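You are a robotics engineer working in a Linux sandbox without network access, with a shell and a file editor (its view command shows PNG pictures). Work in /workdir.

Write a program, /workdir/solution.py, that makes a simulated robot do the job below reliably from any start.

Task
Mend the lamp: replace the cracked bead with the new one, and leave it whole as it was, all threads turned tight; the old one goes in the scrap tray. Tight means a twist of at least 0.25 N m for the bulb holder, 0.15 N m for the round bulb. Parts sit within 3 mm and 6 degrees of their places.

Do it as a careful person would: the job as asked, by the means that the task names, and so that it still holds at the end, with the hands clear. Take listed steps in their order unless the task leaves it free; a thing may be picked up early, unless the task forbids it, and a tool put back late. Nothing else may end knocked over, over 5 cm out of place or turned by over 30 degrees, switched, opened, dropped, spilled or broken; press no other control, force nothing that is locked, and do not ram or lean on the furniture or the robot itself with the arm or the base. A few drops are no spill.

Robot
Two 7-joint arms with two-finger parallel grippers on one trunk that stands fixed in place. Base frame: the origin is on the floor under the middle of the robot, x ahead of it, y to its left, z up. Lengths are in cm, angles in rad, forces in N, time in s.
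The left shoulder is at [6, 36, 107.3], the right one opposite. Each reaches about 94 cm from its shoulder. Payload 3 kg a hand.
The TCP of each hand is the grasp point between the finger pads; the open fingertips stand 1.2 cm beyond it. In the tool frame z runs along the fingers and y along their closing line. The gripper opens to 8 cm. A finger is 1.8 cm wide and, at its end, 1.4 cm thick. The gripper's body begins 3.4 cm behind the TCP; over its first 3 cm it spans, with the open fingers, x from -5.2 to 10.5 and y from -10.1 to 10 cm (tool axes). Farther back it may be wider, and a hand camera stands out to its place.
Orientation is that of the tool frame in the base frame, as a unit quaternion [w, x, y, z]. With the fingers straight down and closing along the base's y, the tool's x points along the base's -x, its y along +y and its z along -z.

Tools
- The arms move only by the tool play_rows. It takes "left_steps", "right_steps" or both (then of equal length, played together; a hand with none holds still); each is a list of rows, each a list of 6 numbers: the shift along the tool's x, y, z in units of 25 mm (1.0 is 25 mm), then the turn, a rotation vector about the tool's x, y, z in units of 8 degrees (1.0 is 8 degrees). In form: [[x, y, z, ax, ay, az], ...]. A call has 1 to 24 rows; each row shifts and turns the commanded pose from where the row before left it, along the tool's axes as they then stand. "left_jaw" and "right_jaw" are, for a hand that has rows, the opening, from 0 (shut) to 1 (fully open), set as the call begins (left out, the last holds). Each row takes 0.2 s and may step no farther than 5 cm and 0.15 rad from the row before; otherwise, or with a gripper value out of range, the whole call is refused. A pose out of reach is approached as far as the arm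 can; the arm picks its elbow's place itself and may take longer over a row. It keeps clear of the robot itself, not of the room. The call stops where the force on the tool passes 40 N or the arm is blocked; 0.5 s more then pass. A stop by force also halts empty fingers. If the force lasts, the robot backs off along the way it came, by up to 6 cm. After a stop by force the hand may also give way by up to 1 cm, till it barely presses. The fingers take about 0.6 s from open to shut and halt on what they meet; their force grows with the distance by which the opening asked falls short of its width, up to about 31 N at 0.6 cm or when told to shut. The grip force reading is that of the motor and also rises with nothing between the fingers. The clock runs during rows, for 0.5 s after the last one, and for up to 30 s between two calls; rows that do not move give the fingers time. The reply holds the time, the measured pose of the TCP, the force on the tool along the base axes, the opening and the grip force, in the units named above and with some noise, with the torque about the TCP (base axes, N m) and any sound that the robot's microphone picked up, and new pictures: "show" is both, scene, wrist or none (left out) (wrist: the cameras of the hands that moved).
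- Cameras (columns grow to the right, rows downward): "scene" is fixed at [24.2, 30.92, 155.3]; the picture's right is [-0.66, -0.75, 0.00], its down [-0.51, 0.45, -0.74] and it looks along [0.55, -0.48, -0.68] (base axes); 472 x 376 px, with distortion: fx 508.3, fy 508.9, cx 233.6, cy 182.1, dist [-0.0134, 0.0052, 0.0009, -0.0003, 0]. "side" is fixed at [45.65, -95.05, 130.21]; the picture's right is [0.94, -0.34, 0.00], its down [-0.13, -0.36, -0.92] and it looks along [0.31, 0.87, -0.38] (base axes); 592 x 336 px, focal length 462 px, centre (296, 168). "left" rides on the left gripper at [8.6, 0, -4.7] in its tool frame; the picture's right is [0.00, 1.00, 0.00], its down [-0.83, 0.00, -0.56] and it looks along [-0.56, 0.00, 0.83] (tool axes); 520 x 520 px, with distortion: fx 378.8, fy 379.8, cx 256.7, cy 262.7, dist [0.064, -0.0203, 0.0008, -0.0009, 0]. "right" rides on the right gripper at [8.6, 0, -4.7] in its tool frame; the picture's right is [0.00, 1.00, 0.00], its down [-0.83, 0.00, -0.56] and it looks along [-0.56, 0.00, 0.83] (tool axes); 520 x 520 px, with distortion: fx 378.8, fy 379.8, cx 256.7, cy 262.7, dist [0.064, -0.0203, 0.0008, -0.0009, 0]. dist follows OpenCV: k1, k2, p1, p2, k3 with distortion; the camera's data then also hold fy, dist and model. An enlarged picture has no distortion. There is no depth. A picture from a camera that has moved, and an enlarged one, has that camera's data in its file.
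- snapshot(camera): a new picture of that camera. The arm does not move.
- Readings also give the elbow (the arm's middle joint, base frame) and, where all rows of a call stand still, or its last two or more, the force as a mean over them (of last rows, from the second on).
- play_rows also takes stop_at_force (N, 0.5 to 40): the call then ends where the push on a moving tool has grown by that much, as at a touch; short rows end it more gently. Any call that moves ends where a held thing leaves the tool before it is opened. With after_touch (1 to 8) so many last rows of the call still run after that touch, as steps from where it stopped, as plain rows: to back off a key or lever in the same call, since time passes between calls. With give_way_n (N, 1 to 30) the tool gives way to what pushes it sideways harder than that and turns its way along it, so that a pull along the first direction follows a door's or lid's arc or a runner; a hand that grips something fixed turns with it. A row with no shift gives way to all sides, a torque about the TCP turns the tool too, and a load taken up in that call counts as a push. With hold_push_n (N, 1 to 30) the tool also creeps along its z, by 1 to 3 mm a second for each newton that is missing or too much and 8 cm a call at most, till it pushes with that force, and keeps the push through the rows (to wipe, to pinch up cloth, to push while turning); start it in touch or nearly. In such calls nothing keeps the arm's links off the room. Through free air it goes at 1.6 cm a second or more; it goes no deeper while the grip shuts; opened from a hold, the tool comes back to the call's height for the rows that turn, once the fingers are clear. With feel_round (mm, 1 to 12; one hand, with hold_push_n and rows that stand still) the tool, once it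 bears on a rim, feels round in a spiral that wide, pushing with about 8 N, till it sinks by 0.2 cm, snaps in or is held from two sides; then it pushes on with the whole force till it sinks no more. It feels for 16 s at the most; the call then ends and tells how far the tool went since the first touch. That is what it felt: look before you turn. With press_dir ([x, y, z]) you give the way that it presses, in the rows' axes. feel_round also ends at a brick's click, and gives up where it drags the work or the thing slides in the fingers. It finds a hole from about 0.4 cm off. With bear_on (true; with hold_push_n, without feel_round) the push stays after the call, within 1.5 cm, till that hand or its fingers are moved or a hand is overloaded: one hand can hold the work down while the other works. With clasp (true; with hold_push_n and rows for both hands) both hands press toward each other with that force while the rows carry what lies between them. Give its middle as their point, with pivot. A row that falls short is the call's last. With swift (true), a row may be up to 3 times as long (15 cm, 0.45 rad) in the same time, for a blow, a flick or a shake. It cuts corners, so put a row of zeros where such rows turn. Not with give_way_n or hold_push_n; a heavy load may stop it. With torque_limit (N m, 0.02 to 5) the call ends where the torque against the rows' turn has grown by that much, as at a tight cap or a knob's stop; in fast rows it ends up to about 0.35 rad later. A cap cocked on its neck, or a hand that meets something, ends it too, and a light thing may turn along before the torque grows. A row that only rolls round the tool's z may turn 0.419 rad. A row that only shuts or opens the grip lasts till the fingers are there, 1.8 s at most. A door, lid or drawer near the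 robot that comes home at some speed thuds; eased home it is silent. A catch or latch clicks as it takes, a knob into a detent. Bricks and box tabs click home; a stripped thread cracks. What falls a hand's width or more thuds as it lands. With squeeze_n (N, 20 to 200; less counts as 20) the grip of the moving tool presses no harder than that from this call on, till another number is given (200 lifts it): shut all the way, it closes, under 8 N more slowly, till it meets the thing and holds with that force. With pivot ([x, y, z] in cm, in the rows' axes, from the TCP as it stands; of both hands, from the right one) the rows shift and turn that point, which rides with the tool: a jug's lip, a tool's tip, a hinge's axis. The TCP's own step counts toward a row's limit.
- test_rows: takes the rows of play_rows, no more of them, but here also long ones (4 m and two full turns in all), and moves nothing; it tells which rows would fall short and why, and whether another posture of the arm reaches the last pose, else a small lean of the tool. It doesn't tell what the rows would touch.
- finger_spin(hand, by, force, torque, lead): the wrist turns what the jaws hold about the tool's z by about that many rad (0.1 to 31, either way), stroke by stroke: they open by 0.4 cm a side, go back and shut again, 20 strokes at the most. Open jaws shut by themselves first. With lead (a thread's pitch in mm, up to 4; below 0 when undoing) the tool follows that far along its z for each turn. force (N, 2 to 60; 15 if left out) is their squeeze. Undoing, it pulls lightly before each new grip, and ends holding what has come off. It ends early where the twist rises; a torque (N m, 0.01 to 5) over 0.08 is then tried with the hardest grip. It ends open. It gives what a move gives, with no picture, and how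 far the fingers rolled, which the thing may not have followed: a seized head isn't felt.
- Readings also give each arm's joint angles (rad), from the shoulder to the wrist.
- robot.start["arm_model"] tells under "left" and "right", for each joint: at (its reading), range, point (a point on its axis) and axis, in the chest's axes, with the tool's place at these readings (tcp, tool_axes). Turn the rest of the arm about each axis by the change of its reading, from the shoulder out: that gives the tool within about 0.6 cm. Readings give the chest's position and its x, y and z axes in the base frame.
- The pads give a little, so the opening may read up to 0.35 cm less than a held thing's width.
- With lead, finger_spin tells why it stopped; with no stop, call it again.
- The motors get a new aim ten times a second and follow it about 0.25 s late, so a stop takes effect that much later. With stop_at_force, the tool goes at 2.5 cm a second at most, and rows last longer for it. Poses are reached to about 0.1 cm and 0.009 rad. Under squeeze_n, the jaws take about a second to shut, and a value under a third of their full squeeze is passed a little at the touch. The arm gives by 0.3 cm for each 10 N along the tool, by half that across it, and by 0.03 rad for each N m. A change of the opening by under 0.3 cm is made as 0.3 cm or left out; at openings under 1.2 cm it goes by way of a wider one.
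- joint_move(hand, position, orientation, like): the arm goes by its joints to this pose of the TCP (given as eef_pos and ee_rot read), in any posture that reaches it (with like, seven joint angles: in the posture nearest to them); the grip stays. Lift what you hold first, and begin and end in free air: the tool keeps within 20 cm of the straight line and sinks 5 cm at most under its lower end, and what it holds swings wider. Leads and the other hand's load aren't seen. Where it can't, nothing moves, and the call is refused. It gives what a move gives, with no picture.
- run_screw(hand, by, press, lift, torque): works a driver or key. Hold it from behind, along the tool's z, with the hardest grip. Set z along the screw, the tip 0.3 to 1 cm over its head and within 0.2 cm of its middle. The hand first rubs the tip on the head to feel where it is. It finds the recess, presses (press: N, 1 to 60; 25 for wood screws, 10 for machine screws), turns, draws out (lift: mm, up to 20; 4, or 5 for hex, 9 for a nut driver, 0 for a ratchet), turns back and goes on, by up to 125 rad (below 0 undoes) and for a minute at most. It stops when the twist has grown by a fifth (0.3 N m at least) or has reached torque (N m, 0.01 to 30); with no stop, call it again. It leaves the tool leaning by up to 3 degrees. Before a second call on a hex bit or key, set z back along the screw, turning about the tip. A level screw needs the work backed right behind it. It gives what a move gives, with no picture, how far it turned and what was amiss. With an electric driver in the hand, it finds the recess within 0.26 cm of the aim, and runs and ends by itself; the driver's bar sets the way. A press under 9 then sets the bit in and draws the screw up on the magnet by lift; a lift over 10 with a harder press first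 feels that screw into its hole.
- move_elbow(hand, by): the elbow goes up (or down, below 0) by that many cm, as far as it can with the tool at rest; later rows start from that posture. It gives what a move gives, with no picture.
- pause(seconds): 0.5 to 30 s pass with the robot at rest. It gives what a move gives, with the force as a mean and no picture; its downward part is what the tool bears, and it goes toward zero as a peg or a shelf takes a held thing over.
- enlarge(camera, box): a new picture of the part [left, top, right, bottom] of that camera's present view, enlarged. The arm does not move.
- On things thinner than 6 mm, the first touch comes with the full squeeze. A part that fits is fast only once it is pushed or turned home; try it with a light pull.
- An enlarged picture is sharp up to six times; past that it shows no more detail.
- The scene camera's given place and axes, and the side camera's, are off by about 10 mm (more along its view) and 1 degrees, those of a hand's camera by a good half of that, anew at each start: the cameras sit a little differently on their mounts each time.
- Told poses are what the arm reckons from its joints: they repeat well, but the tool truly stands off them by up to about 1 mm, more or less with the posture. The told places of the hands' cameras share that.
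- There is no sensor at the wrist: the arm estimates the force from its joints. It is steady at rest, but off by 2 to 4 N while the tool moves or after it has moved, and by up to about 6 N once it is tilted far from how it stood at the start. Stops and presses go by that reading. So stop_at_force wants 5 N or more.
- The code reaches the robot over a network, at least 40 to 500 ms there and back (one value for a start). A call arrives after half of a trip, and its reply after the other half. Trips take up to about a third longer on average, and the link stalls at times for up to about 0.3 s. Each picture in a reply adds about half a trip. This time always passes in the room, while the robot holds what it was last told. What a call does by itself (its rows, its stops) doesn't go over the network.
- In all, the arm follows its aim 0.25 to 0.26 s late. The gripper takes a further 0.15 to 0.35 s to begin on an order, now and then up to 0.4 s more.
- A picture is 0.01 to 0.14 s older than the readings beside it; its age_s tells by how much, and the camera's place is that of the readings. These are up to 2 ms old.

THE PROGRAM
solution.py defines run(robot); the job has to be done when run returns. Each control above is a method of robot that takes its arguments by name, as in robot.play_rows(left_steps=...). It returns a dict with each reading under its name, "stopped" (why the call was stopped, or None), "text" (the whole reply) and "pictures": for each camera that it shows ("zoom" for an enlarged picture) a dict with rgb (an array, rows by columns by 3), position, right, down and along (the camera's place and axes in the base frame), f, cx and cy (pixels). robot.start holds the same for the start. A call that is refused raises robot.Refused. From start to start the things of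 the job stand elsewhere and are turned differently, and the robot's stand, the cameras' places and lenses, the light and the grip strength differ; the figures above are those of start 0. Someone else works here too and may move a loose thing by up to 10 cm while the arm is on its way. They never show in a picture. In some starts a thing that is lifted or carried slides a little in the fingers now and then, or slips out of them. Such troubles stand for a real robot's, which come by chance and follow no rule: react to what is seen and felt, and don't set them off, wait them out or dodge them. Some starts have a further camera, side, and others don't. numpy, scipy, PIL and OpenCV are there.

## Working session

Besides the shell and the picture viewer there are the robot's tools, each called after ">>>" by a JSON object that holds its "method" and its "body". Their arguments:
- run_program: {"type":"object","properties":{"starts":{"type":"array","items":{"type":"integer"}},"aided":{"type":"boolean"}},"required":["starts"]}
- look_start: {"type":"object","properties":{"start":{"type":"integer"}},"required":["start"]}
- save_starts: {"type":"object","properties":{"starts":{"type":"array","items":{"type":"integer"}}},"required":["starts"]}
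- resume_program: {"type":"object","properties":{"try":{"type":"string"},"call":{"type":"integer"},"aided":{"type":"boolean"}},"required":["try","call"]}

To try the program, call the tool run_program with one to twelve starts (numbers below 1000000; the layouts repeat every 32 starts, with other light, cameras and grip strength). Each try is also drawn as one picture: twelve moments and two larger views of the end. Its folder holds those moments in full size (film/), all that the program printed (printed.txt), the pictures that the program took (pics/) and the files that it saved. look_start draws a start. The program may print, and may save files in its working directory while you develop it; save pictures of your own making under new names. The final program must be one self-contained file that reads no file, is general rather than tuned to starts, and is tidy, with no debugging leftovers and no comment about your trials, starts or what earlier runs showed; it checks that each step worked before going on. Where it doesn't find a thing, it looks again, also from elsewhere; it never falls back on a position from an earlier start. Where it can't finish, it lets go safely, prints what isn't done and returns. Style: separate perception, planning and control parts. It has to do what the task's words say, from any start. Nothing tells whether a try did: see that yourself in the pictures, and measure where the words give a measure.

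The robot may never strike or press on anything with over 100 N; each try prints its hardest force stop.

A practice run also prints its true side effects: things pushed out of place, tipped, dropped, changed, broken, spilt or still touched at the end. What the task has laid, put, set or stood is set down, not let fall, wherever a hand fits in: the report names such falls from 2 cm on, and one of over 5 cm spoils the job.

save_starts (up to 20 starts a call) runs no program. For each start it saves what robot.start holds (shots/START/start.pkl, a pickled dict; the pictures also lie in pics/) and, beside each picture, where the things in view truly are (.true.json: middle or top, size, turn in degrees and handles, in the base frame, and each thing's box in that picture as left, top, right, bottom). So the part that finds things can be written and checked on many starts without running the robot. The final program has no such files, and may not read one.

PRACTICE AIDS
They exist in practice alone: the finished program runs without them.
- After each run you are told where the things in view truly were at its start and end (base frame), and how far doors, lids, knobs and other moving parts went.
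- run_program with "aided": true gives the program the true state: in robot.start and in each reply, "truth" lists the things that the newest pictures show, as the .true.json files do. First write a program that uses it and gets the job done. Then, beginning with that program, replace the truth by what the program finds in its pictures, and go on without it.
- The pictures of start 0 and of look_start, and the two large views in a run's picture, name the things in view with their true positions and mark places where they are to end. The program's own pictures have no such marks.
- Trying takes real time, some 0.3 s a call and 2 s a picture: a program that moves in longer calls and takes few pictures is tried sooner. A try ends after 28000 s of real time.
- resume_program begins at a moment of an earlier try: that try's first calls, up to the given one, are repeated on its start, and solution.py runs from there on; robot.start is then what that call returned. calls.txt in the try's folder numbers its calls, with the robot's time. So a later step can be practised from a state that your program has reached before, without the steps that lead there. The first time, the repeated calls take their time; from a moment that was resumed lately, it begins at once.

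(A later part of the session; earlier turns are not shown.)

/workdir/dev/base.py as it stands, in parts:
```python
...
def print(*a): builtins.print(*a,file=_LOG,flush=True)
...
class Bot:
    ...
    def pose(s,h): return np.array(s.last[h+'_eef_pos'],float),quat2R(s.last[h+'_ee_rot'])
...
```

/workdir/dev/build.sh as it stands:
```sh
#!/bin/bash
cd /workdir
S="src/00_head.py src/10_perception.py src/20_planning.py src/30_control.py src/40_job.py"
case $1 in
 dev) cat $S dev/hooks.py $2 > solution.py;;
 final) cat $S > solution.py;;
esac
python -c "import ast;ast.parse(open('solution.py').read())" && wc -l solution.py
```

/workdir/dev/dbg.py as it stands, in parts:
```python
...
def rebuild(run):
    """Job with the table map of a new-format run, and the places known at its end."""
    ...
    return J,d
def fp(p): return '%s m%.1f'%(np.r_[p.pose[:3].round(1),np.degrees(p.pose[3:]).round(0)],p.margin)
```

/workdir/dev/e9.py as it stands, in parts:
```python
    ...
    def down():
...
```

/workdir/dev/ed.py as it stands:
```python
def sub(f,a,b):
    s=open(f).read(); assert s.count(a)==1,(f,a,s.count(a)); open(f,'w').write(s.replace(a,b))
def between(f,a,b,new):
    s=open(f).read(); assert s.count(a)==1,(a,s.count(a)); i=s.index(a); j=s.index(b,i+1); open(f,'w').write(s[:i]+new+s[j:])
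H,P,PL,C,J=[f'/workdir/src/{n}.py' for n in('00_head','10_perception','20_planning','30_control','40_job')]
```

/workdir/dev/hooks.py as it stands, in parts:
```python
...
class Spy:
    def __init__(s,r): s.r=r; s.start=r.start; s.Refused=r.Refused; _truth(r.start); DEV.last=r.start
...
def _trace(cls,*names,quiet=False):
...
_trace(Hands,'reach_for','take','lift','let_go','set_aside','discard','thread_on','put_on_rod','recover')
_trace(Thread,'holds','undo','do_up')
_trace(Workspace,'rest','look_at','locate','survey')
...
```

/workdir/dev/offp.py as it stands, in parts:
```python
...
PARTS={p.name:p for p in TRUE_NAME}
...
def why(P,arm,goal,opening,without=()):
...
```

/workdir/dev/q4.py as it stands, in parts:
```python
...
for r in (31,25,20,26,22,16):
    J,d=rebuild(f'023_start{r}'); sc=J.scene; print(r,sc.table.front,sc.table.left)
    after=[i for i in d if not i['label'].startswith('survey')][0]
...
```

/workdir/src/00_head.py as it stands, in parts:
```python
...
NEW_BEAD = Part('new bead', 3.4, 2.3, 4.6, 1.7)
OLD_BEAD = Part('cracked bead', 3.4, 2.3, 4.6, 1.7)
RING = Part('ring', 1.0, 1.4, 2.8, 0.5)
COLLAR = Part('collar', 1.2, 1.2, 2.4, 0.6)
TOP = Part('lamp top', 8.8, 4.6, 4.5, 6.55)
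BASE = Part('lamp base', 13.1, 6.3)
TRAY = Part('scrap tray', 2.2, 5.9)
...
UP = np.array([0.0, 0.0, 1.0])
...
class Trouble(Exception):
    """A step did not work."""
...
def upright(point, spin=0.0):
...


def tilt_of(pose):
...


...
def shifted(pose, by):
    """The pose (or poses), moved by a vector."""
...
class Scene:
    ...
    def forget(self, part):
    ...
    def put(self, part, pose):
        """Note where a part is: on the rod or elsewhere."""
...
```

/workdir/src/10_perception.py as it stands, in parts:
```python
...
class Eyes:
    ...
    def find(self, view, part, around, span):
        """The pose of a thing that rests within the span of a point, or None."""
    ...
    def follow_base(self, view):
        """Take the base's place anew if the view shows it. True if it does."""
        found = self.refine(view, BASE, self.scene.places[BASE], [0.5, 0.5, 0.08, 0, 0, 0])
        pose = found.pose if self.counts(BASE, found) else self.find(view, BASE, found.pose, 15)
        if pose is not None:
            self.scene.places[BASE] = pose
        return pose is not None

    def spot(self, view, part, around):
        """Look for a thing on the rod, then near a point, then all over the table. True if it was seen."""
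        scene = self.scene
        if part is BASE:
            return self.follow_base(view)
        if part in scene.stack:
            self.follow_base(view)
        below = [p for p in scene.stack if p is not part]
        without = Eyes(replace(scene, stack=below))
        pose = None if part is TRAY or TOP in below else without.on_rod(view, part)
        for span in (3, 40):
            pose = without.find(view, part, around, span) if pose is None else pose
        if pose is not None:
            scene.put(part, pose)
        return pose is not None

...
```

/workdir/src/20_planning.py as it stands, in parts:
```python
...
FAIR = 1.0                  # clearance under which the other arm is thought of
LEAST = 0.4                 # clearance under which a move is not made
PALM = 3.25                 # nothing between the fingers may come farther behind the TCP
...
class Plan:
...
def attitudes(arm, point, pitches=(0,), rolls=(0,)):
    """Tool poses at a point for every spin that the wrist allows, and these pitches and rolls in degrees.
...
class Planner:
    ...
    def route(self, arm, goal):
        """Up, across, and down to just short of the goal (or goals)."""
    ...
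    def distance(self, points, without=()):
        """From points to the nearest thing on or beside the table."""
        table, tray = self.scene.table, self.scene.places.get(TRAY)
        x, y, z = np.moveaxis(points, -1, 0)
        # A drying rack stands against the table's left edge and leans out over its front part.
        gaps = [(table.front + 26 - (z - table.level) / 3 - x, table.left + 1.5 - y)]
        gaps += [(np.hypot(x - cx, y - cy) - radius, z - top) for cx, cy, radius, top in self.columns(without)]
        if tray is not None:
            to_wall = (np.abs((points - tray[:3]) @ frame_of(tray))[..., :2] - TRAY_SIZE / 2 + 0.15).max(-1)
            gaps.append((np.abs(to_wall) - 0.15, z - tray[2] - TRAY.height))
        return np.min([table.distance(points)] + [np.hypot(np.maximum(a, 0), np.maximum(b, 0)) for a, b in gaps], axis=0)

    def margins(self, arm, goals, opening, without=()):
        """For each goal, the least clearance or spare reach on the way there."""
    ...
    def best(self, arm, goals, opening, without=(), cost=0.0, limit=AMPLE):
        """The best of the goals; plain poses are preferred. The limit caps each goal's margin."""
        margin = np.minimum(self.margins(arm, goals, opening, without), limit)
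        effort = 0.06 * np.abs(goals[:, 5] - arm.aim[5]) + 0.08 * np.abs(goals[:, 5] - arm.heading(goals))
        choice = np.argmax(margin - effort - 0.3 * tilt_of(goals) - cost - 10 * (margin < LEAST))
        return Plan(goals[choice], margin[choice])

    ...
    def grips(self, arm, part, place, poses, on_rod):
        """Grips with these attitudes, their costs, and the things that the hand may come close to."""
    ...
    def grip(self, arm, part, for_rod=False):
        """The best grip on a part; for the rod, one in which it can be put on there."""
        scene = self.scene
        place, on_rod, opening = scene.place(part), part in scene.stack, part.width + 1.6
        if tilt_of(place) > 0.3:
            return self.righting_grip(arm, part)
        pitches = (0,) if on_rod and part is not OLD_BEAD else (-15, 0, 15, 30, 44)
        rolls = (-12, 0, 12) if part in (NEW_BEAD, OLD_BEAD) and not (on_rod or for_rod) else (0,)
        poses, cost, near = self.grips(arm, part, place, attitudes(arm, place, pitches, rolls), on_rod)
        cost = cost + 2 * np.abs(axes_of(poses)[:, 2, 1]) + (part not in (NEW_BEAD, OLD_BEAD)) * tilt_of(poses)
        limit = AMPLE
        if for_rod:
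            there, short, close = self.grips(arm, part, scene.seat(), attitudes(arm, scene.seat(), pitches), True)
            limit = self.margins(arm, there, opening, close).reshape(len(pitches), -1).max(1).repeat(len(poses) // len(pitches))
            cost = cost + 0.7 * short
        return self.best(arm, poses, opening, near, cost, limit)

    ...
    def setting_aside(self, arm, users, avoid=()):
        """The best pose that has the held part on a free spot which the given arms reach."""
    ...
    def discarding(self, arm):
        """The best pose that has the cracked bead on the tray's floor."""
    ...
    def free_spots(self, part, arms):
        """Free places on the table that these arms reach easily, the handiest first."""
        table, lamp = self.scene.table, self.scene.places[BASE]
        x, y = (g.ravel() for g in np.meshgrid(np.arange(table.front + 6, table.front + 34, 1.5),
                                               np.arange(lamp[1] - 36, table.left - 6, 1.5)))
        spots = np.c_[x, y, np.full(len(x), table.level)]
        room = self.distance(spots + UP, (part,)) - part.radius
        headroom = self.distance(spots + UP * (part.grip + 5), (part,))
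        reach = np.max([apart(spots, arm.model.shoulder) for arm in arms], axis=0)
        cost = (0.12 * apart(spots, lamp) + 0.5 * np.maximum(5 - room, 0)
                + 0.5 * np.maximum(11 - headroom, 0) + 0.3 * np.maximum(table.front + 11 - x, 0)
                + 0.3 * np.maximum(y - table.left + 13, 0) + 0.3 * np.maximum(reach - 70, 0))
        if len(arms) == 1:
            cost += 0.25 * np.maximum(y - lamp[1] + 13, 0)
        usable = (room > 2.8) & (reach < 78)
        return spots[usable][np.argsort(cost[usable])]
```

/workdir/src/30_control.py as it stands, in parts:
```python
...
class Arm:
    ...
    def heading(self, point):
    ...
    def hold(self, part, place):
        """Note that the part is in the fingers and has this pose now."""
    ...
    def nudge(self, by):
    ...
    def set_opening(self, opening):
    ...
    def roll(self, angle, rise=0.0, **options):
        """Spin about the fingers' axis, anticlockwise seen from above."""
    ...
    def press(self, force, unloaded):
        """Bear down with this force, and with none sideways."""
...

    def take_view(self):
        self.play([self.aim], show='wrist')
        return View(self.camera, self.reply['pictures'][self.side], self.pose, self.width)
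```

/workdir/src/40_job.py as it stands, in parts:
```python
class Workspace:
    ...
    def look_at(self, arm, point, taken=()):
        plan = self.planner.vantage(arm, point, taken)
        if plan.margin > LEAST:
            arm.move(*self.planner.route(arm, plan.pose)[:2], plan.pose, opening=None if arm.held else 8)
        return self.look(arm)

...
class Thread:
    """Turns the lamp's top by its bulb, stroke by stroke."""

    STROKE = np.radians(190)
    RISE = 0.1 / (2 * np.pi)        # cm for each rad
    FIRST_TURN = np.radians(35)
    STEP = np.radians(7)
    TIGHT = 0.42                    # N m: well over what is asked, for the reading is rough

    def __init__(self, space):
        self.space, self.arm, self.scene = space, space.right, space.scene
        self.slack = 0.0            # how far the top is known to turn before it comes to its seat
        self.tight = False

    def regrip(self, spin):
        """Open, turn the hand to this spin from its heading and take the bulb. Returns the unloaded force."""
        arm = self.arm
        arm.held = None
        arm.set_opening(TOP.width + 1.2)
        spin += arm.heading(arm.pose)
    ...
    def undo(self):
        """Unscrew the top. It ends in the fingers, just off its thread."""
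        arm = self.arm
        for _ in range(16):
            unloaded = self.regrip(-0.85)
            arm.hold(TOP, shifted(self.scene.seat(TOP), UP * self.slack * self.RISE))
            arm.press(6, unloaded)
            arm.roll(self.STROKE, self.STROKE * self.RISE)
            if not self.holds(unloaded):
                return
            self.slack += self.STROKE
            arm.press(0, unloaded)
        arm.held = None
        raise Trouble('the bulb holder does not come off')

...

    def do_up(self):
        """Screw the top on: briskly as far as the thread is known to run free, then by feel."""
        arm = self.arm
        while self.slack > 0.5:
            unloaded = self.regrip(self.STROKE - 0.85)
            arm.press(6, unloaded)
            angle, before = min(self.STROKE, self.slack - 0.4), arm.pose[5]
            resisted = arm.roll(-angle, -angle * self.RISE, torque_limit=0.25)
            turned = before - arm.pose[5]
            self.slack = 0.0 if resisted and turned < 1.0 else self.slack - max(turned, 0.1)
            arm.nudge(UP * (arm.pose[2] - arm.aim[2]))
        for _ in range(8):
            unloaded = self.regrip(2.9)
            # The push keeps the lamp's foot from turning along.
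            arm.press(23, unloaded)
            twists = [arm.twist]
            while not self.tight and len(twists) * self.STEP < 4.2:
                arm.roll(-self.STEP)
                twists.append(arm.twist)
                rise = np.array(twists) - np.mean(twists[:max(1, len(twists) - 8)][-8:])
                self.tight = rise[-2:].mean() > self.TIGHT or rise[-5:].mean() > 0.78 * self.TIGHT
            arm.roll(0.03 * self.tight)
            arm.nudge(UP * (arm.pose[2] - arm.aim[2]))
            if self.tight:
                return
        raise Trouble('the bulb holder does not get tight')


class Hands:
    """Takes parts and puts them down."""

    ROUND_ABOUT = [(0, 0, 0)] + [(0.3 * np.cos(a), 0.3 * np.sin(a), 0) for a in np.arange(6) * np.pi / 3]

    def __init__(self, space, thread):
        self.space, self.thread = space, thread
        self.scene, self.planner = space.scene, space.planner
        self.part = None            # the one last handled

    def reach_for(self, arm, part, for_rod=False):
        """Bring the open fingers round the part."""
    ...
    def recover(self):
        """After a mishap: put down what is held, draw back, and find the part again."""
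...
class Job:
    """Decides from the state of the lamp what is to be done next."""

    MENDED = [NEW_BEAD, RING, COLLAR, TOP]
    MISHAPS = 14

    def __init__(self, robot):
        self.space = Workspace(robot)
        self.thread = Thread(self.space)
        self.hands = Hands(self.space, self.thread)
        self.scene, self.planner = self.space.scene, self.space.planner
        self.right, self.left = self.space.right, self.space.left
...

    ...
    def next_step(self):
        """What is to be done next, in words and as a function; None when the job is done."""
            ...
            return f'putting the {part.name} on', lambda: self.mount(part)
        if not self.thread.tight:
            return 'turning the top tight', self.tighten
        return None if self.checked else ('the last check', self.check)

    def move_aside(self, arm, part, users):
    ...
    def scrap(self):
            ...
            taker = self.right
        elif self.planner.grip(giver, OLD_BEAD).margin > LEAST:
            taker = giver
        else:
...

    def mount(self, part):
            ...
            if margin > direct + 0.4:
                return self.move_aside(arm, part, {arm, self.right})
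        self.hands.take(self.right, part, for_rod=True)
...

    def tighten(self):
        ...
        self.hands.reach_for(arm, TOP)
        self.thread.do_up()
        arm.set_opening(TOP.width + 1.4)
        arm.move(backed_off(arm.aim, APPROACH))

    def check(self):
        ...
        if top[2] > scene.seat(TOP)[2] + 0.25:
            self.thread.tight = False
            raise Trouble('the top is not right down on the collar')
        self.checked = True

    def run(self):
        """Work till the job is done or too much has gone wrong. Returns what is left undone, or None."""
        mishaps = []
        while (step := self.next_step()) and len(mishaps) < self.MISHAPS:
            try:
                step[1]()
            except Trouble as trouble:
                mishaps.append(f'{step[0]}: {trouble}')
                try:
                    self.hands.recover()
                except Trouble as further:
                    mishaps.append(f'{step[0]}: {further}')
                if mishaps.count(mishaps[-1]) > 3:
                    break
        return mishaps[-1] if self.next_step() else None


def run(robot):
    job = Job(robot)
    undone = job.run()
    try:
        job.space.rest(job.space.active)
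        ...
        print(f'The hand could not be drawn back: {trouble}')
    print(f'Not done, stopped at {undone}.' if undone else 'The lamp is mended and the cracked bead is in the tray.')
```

```bash
cd /workdir && python - <<'E'
import sys; sys.path.insert(0,'dev')
from ed import *
sub(PL,"gaps = [(table.front + 26 - (z - table.level) / 3 - x, table.left + 1.5 - y)]","gaps = [(table.front + 28.8 - (z - table.level) / 3 - x, table.left + 1.7 - y)]")
sub(PL,"""        pitches = (0,) if on_rod and part is not OLD_BEAD else (-15, 0, 15, 30, 44)
        rolls = (-12, 0, 12) if part in (NEW_BEAD, OLD_BEAD) and not (on_rod or for_rod) else (0,)
""","""        pitches, rolls = (0,) if on_rod and part is not OLD_BEAD else (-15, 0, 15, 30, 44), (0,)
        if part in (NEW_BEAD, OLD_BEAD) and not (on_rod or for_rod):
            pitches, rolls = (*pitches, 53), (-20, -10, 0, 10, 20)
""")
between(J,"    STROKE = np.radians(190)","    def __init__(self, space):",'''    STROKE = np.radians(190)
    FIRST_TURN = np.radians(35)
    STEP = np.radians(7)
    RESERVE = np.radians(100)       # of the turn by which the top came off, so much may have been under load
    RISE = 0.1 / (2 * np.pi)        # cm for each rad
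    STEADYING, BRACING = 13, 23     # N: pushes that keep the lamp's foot from sliding and from turning along
    TIGHT = 0.36                    # N m: well over what is asked

''')
sub(J,"""            arm.press(6, unloaded)
            arm.roll(self.STROKE, self.STROKE * self.RISE)""","""            arm.press(self.STEADYING, unloaded)
            arm.roll(self.STROKE, self.STROKE * self.RISE)""")
between(J,"    def do_up(self):","class Hands:",'''    def run_on(self):
        """Screw the top on briskly, as far as its thread is known to run free."""
        arm = self.arm
        while self.slack > self.RESERVE + 0.3:
            unloaded = self.regrip(self.STROKE - 0.85)
            arm.press(self.STEADYING, unloaded)
            angle, before = min(self.STROKE, self.slack - self.RESERVE), arm.pose[5]
            resisted = arm.roll(-angle, -angle * self.RISE, torque_limit=0.25)
            turned = before - arm.pose[5]
            self.slack = 0.0 if resisted and turned < 1.0 else self.slack - max(turned, 0.1)
            arm.ease_off()

    def stroke_by_feel(self):
        """Turn in short steps till the twist has risen well. Returns the twist that was on the bulb at the end."""
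        arm = self.arm
        arm.press(self.BRACING, self.regrip(2.9))
        twists = [arm.twist]
        while len(twists) * self.STEP < 4.2:
            arm.roll(-self.STEP)
            twists.append(arm.twist)
            rise = np.array(twists) - np.mean(twists[:max(1, len(twists) - 6)][-6:])
            if rise[-2:].mean() > 1.2 * self.TIGHT or rise[-4:].mean() > self.TIGHT:
                break
        # The reading drifts as the arm moves, so the twist is told by what goes when the fingers let go.
        arm.ease_off()
        arm.set_opening(TOP.width + 1.2)
        return twists[-1] - arm.twist

    def do_up(self):
        """Screw the top on and turn it tight. The twist goes through the bulb, which gets as tight."""
        self.run_on()
        self.tight = any(self.stroke_by_feel() > self.TIGHT for _ in range(10))
        if not self.tight:
            raise Trouble('the bulb holder does not get tight')


''')
sub(J,"""        self.thread.do_up()
        arm.set_opening(TOP.width + 1.4)
""","""        self.thread.do_up()
""")
sub(J,"[(0.3 * np.cos(a), 0.3 * np.sin(a), 0)","[(0.26 * np.cos(a), 0.26 * np.sin(a), 0)")
sub(C,"""    def take_view(self):""","""    def ease_off(self):
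        \"\"\"Stop bearing down.\"\"\"
        self.nudge(UP * (self.pose[2] - self.aim[2]))

    def take_view(self):""")
sub(P,"""        if part in scene.stack:
            self.follow_base(view)""","""        if part not in scene.places:
            self.follow_base(view)""")
sub(P,"self.find(view, BASE, found.pose, 15)","self.find(view, BASE, found.pose, 20)")
sub('dev/hooks.py',"_trace(Thread,'holds','undo','do_up')","_trace(Thread,'holds','undo','do_up','stroke_by_feel')")
E
cat > dev/q3.py <<'E'
from dbg import *
for r in (27,31,25,20,24):
    J,d=rebuild(f'023_start{r}'); sc=J.scene; P=J.planner; R,L=J.right,J.left
    st=[i for i in d if i['label'].startswith('scrap')][-1]['state']; sc.places={PARTS[k]:np.array(v) for k,v in st['places'].items()}; sc.stack=[]
    put(L,upright([36,45,113])); L.resting=True
    put(R,upright([*sc.places[BASE][:2],102],1))
    t=time.time(); p=P.grip(L,NEW_BEAD); print(r,'L',fp(p),'%.1fs'%(time.time()-t),'R',fp(P.grip(R,NEW_BEAD)),'Rrod',fp(P.grip(R,NEW_BEAD,True)),'\n     ',why(P,L,p.pose,6.2,(NEW_BEAD,)))
    for q in P.route(L,p.pose)+[p.pose]: put(L,q)
    L.resting=False; L.hold(NEW_BEAD,sc.places[NEW_BEAD]); sc.forget(NEW_BEAD); put(L,shifted(L.aim,1.5*UP))
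    p=P.setting_aside(L,{L,R}); print('   aside',fp(p)); sc.places[NEW_BEAD]=upright([*p.pose[:2],74]); print('   R',fp(P.grip(R,NEW_BEAD,True)))
E
cd dev && python q3.py | cut -c1-220
```

```text
27 L [  89.1   10.8   76.5   17.   -44.  -139. ] m1.0 0.6s R [ 89.1  10.7  76.   30.  -45.  206. ] m-143.6 Rrod [ 89.2  11.   76.2  -1.  -30.  178. ] m-266.4 
      leg2 fing 14.0 body 2.4(#18 [74.  5. 91.]) above 6.2 q4 1.10 lim 0.57(2) short 0.00
      leg3 fing 9.2 body 1.0(#14 [83.  7. 79.]) above 2.8 q4 0.74 lim 0.32(2) short 0.01
   aside [  62.2   -9.6   76.5   15.   -45.  -142. ] m2.0
   R [ 61.8  -9.5  76.1 -13.  -42.  163. ] m2.5
31 L [  86.5   -2.5   76.1  -21.   -39.  -209. ] m-2.0 0.6s R [ 86.4  -2.6  76.1  -7.  -44.  171. ] m0.5 Rrod [ 86.4  -2.6  76.1  -7.  -44.  171. ] m0.5 
      leg2 fing 24.6 body 1.8(#18 [73.  5. 92.]) above 6.9 q4 1.07 lim 0.45(2) short 0.00
      leg3 fing 18.8 body -2.0(#24 [66.  5. 84.]) above 3.0 q4 0.57 lim 0.13(2) short 0.42
   aside [ 62.8  14.1  76.1  24.   37.  -32. ] m-8.1
   R [ 62.6  14.4  76.1 -32.  -30.  133. ] m2.5
25 L [ 79.9  12.1  76.2   0.    0.  -41. ] m2.5 0.6s R [ 79.6  11.9  76.   28.  -35.  209. ] m-2.1 Rrod [ 79.6  11.9  76.   26.  -35.  216. ] m-2.4 
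      leg2 fing 25.8 body 2.5(#23 [ 72.  15. 102.]) above 11.3 q4 1.04 lim 0.64(2) short 0.00
      leg3 fing 25.8 body 2.6(#13 [84. 17. 86.]) above 6.3 q4 0.98 lim 0.54(2) short 0.00
   aside [ 58.5  15.3  76.2   0.    0.  -67. ] m1.7
   R [ 58.3  15.5  76.1 -31.  -32.  136. ] m2.5
20 L [80.9 14.7 76.2 12.  -9.  53. ] m2.5 0.6s R [ 80.8  14.4  76.   47.  -26.  234. ] m-15.0 Rrod [ 80.7  14.6  76.1  19.  -40.  206. ] m-16.8 
      leg2 fing 19.8 body 3.3(#0 [86.  8. 86.]) above 8.6 q4 1.19 lim 0.68(7) short 0.00
      leg3 fing 15.7 body 2.9(#0 [86.  9. 82.]) above 3.8 q4 1.10 lim 0.59(2) short 0.00
   aside [ 57.4  10.   76.2   2.  -15.    8. ] m2.5
   R [ 57.2  10.3  76.1 -37.  -23.  122. ] m2.5
24 L [  85.8    4.8   75.9   19.   -49.  -159. ] m1.9 0.6s R [ 85.8   4.9  76.2   6.  -55.  200. ] m-12.1 Rrod [ 85.9   4.9  76.   10.  -28.  199. ] m-37.7 
      leg2 fing 19.2 body 2.6(#0 [75.  9. 82.]) above 5.1 q4 1.13 lim 0.57(2) short 0.00
      leg3 fing 10.6 body 2.1(#9 [76.  9. 82.]) above 2.1 q4 0.82 lim 0.35(2) short 0.00
   aside [  58.2    0.9   75.9   28.   -45.  -148. ] m2.1
   R [ 58.    1.2  76.1 -35.  -26.  127. ] m2.5
```

```bash
cd /workdir && cat > dev/q3.py <<'E'
from dbg import *
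for r in (31,):
    J,d=rebuild(f'023_start{r}'); sc=J.scene; P=J.planner; R,L=J.right,J.left
    st=[i for i in d if i['label'].startswith('scrap')][-1]['state']; sc.places={PARTS[k]:np.array(v) for k,v in st['places'].items()}; sc.stack=[]
    print({p.name:v[:2] for p,v in sc.places.items()})
    put(R,upright([*sc.places[BASE][:2],102],1)); place=sc.places[NEW_BEAD]
    for pitch in (44,53,60):
      for roll in (-20,-10,0,10,20):
        poses,cost,near=P.grips(R,NEW_BEAD,place,attitudes(R,place,(pitch,),(roll,)),False)
        m=P.margins(R,poses,6.2,near); k=m.argmax()
        print(pitch,roll,fp(Plan(poses[k],m[k])),'rise %.1f'%(cost[k]/1.2),why(P,R,poses[k],6.2,near).split('\n')[1])
E
cd dev && python q3.py | cut -c1-220
```

```text
{'lamp base': array([68.85,  2.32]), 'new bead': array([86.76, -2.66]), 'lamp top': array([ 68.25, -13.91]), 'collar': array([ 69.84, -29.02]), 'ring': array([ 75.92, -22.97]), 'scrap tray': array([90.1 , 14.58]), 'crack
44 -20 [ 86.4  -2.6  76.5 -13.  -46.  145. ] m-0.5 rise 0.4       leg3 fing 13.8 body -0.5(#19 [72.  1. 90.]) above 2.8 q4 0.69 lim 0.29(2) short 0.02
44 -10 [ 86.4  -2.6  76.1 -13.  -43.  153. ] m-0.3 rise 0.0       leg3 fing 13.1 body -0.2(#22 [71. -2. 90.]) above 3.2 q4 0.58 lim 0.23(2) short 0.04
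44 0 [ 86.4  -2.6  76.1  -7.  -44.  171. ] m0.5 rise 0.0       leg3 fing 11.3 body 0.5(#24 [66. -7. 86.]) above 3.3 q4 0.73 lim 0.30(2) short 0.01
44 10 [ 86.4  -2.6  76.1  -9.  -44.  179. ] m0.3 rise 0.0       leg3 fing 12.1 body 0.3(#19 [72.  0. 91.]) above 3.2 q4 0.70 lim 0.29(2) short 0.02
44 20 [ 86.4  -2.6  76.5 -11.  -46.  186. ] m-0.4 rise 0.4       leg3 fing 13.8 body -0.4(#19 [72.  1. 90.]) above 2.8 q4 0.72 lim 0.30(2) short 0.01
53 -20 [ 86.3  -2.6  76.3  -7.  -55.  159. ] m-2.1 rise 0.3       leg3 fing 11.3 body -2.1(#24 [ 66. -10.  85.]) above 2.1 q4 0.79 lim 0.33(2) short 0.01
53 -10 [ 86.4  -2.6  76.   -7.  -53.  165. ] m-2.0 rise 0.0       leg3 fing 10.8 body -2.0(#19 [70. -0. 88.]) above 2.0 q4 0.78 lim 0.32(2) short 0.01
53 0 [ 86.4  -2.6  76.   -8.  -52.  171. ] m-2.1 rise 0.0       leg3 fing 11.1 body -2.1(#19 [70. -0. 88.]) above 2.1 q4 0.77 lim 0.32(2) short 0.01
53 10 [ 86.4  -2.6  76.   -9.  -53.  178. ] m-2.4 rise 0.0       leg3 fing 11.8 body -2.4(#19 [70.  0. 88.]) above 2.0 q4 0.76 lim 0.31(2) short 0.01
53 20 [ 86.4  -2.6  76.3 -10.  -55.  184. ] m-2.9 rise 0.3       leg3 fing 12.9 body -2.9(#19 [70.  0. 88.]) above 2.1 q4 0.78 lim 0.32(2) short 0.01
60 -20 [ 86.3  -2.6  76.1  -9.  -61.  160. ] m-3.0 rise 0.2       leg3 fing 11.4 body -3.0(#19 [68.  0. 86.]) above 1.1 q4 0.78 lim 0.32(2) short 0.01
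60 -10 [ 86.3  -2.6  75.9  -9.  -60.  166. ] m-2.9 rise 0.0       leg3 fing 11.0 body -2.9(#19 [69.  0. 86.]) above 1.1 q4 0.78 lim 0.32(2) short 0.01
60 0 [ 86.3  -2.6  76.   -9.  -59.  171. ] m-3.0 rise 0.0       leg3 fing 10.9 body -3.0(#19 [69.  0. 86.]) above 1.2 q4 0.78 lim 0.32(2) short 0.01
60 10 [ 86.3  -2.6  75.9  -9.  -60.  177. ] m-3.0 rise 0.0       leg3 fing 11.3 body -3.0(#19 [69.  0. 86.]) above 1.1 q4 0.78 lim 0.32(2) short 0.01
60 20 [ 86.3  -2.6  76.1  -9.  -61.  183. ] m-2.9 rise 0.2       leg3 fing 12.0 body -2.9(#19 [68.  0. 86.]) above 1.1 q4 0.78 lim 0.32(2) short 0.01
```

```bash
cd /workdir && python - <<'E'
import sys; sys.path.insert(0,'dev')
from ed import *
sub(PL,"LEAST = 0.4                 # clearance under which a move is not made","SCANT = 0.6                 # clearance under which nothing else matters in the choice of a pose\nLEAST = 0.1                 # clearance under which a move is not made")
sub(PL,"choice = np.argmax(margin - effort - 0.3 * tilt_of(goals) - cost - 10 * (margin < LEAST))","choice = np.argmax(margin - 10 * np.maximum(SCANT - margin, 0) - effort - 0.3 * tilt_of(goals) - cost)")
sub(PL,"""        usable = (room > 2.8) & (reach < 78)
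""","""        # A tall part is kept out from under the forearm's way to the things still to be reached.
        for far in {NEW_BEAD, TRAY} & set(self.scene.places) - {part}:
            way = arms[0].heading(spots) - arms[0].heading(self.scene.places[far])
            cost += 0.05 * part.height * np.maximum(13 - reach * np.abs(way), 0)
        usable = (room > 2.8) & (reach < 78)
""")
sub(J,"return self.move_aside(arm, part, {arm, self.right})","return self.move_aside(arm, part, [self.right] if arm is self.right else [self.right, self.left])")
sub(J,"elif self.planner.grip(giver, OLD_BEAD).margin > LEAST:","elif self.planner.grip(giver, OLD_BEAD).margin > SCANT:")
sub(J,"        if plan.margin > LEAST:\n","        if plan.margin > SCANT:\n")
between(J,"    def run(self):","def run(robot):",'''    def run(self):
        """Work till the job is done or too much has gone wrong. Returns what is left undone, or None."""
        mishaps = []
        for _ in range(self.MOST_STEPS):
            step = self.next_step()
            if step is None or mishaps and mishaps.count(mishaps[-1]) > 3:
                break
            try:
                step[1]()
            except Trouble as trouble:
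                mishaps.append(str(trouble))
                print(f'Trouble with {step[0]}: {trouble}.')
                try:
                    self.hands.recover()
                except Trouble as further:
                    print(f'Trouble in recovering: {further}.')
        step = self.next_step()
        return step and step[0]


''')
sub(J,"    MISHAPS = 14\n","    MOST_STEPS = 40\n")
sub(J,"""    print(f'Not done, stopped at {undone}.' if undone else 'The lamp is mended and the cracked bead is in the tray.')""","""    if undone:
        print(f'The lamp is not mended: the work stopped at {undone}.')
    else:
        print(f'The lamp is mended, tight to {job.thread.twist:.2f} N m, and the cracked bead is in the scrap tray.')""")
sub(J,"""        self.tight = False

    def regrip""","""        self.twist = 0.0            # to which it has been turned tight

    def regrip""")
sub(J,"""        self.tight = any(self.stroke_by_feel() > self.TIGHT for _ in range(10))
        if not self.tight:
            raise Trouble('the bulb holder does not get tight')
""","""        for _ in range(10):
            self.twist = self.stroke_by_feel()
            if self.twist > self.TIGHT:
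                return
        raise Trouble('the bulb holder does not get tight')
""")
sub(J,"        if not self.thread.tight:\n","        if self.thread.twist <= self.thread.TIGHT:\n")
sub(J,"            self.thread.tight = False\n","            self.thread.twist = 0.0\n")
E
cat > dev/q3.py <<'E'
from dbg import *
for r in (31,27,4,8,24,3,7,16):
    J,d=rebuild(f'023_start{r}'); sc=J.scene; P=J.planner; R,L=J.right,J.left
    put(R,upright([*sc.places[BASE][:2],102],1)); out=[]
    for part in (TOP,COLLAR,RING):
        R.hold(part,shifted(upright(R.pose[:3]),-part.grip*UP)); p=P.setting_aside(R,[R]); sc.forget(part); sc.places[part]=upright([*p.pose[:2],74]); out.append('%s m%.1f'%(p.pose[:2].round(0),p.margin))
    R.held=None; sc.stack=[]; put(L,upright([36,45,113])); L.resting=True
    print(r,'lamp',sc.places[BASE][:2].round(0),*out,'| bead R %.1f Rrod %.1f L %.1f tray R %.1f L %.1f'%(P.grip(R,NEW_BEAD).margin,P.grip(R,NEW_BEAD,True).margin,P.grip(L,NEW_BEAD).margin,P.discarding(R).margin,P.discarding(L).margin))
E
cd dev && python q3.py | cut -c1-220; cd .. && dev/build.sh dev
```

```text
31 lamp [69.  2.] [ 70. -24.] m2.5 [ 73. -10.] m2.5 [ 66. -12.] m2.4 | bead R 1.5 Rrod 1.0 L -1.5 tray R -186.8 L 1.2
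27 lamp [69.  2.] [ 72. -21.] m2.5 [ 68. -10.] m2.2 [ 67. -34.] m2.5 | bead R -163.9 Rrod -234.4 L 0.9 tray R 1.1 L 0.7
4 lamp [ 64. -19.] [ 66. -41.] m2.5 [ 60. -32.] m2.4 [ 68. -53.] m2.2 | bead R 2.5 Rrod 2.5 L -241.1 tray R 2.5 L 0.4
8 lamp [ 72. -13.] [ 71. -29.] m2.5 [ 70. -46.] m2.5 [ 64. -40.] m2.5 | bead R 2.5 Rrod 2.5 L 2.5 tray R 0.8 L 0.6
24 lamp [ 67. -10.] [ 68. -26.] m2.5 [ 64. -41.] m2.5 [ 62. -35.] m2.5 | bead R -12.3 Rrod -37.5 L 1.9 tray R 2.2 L 2.4
3 lamp [ 77. -24.] [ 74. -41.] m2.5 [ 73. -56.] m2.5 [ 79. -54.] m2.4 | bead R 2.5 Rrod 2.5 L 2.5 tray R 1.3 L -0.8
7 lamp [ 69. -11.] [ 73. -28.] m2.5 [ 68. -43.] m2.5 [ 62. -35.] m2.5 | bead R 2.3 Rrod 2.3 L -11.8 tray R 1.2 L 0.6
16 lamp [77. -5.] [ 68. -19.] m2.5 [ 70. -35.] m2.5 [ 74. -29.] m2.5 | bead R 2.4 Rrod 2.5 L 2.5 tray R -14.5 L 2.0
1708 solution.py
```

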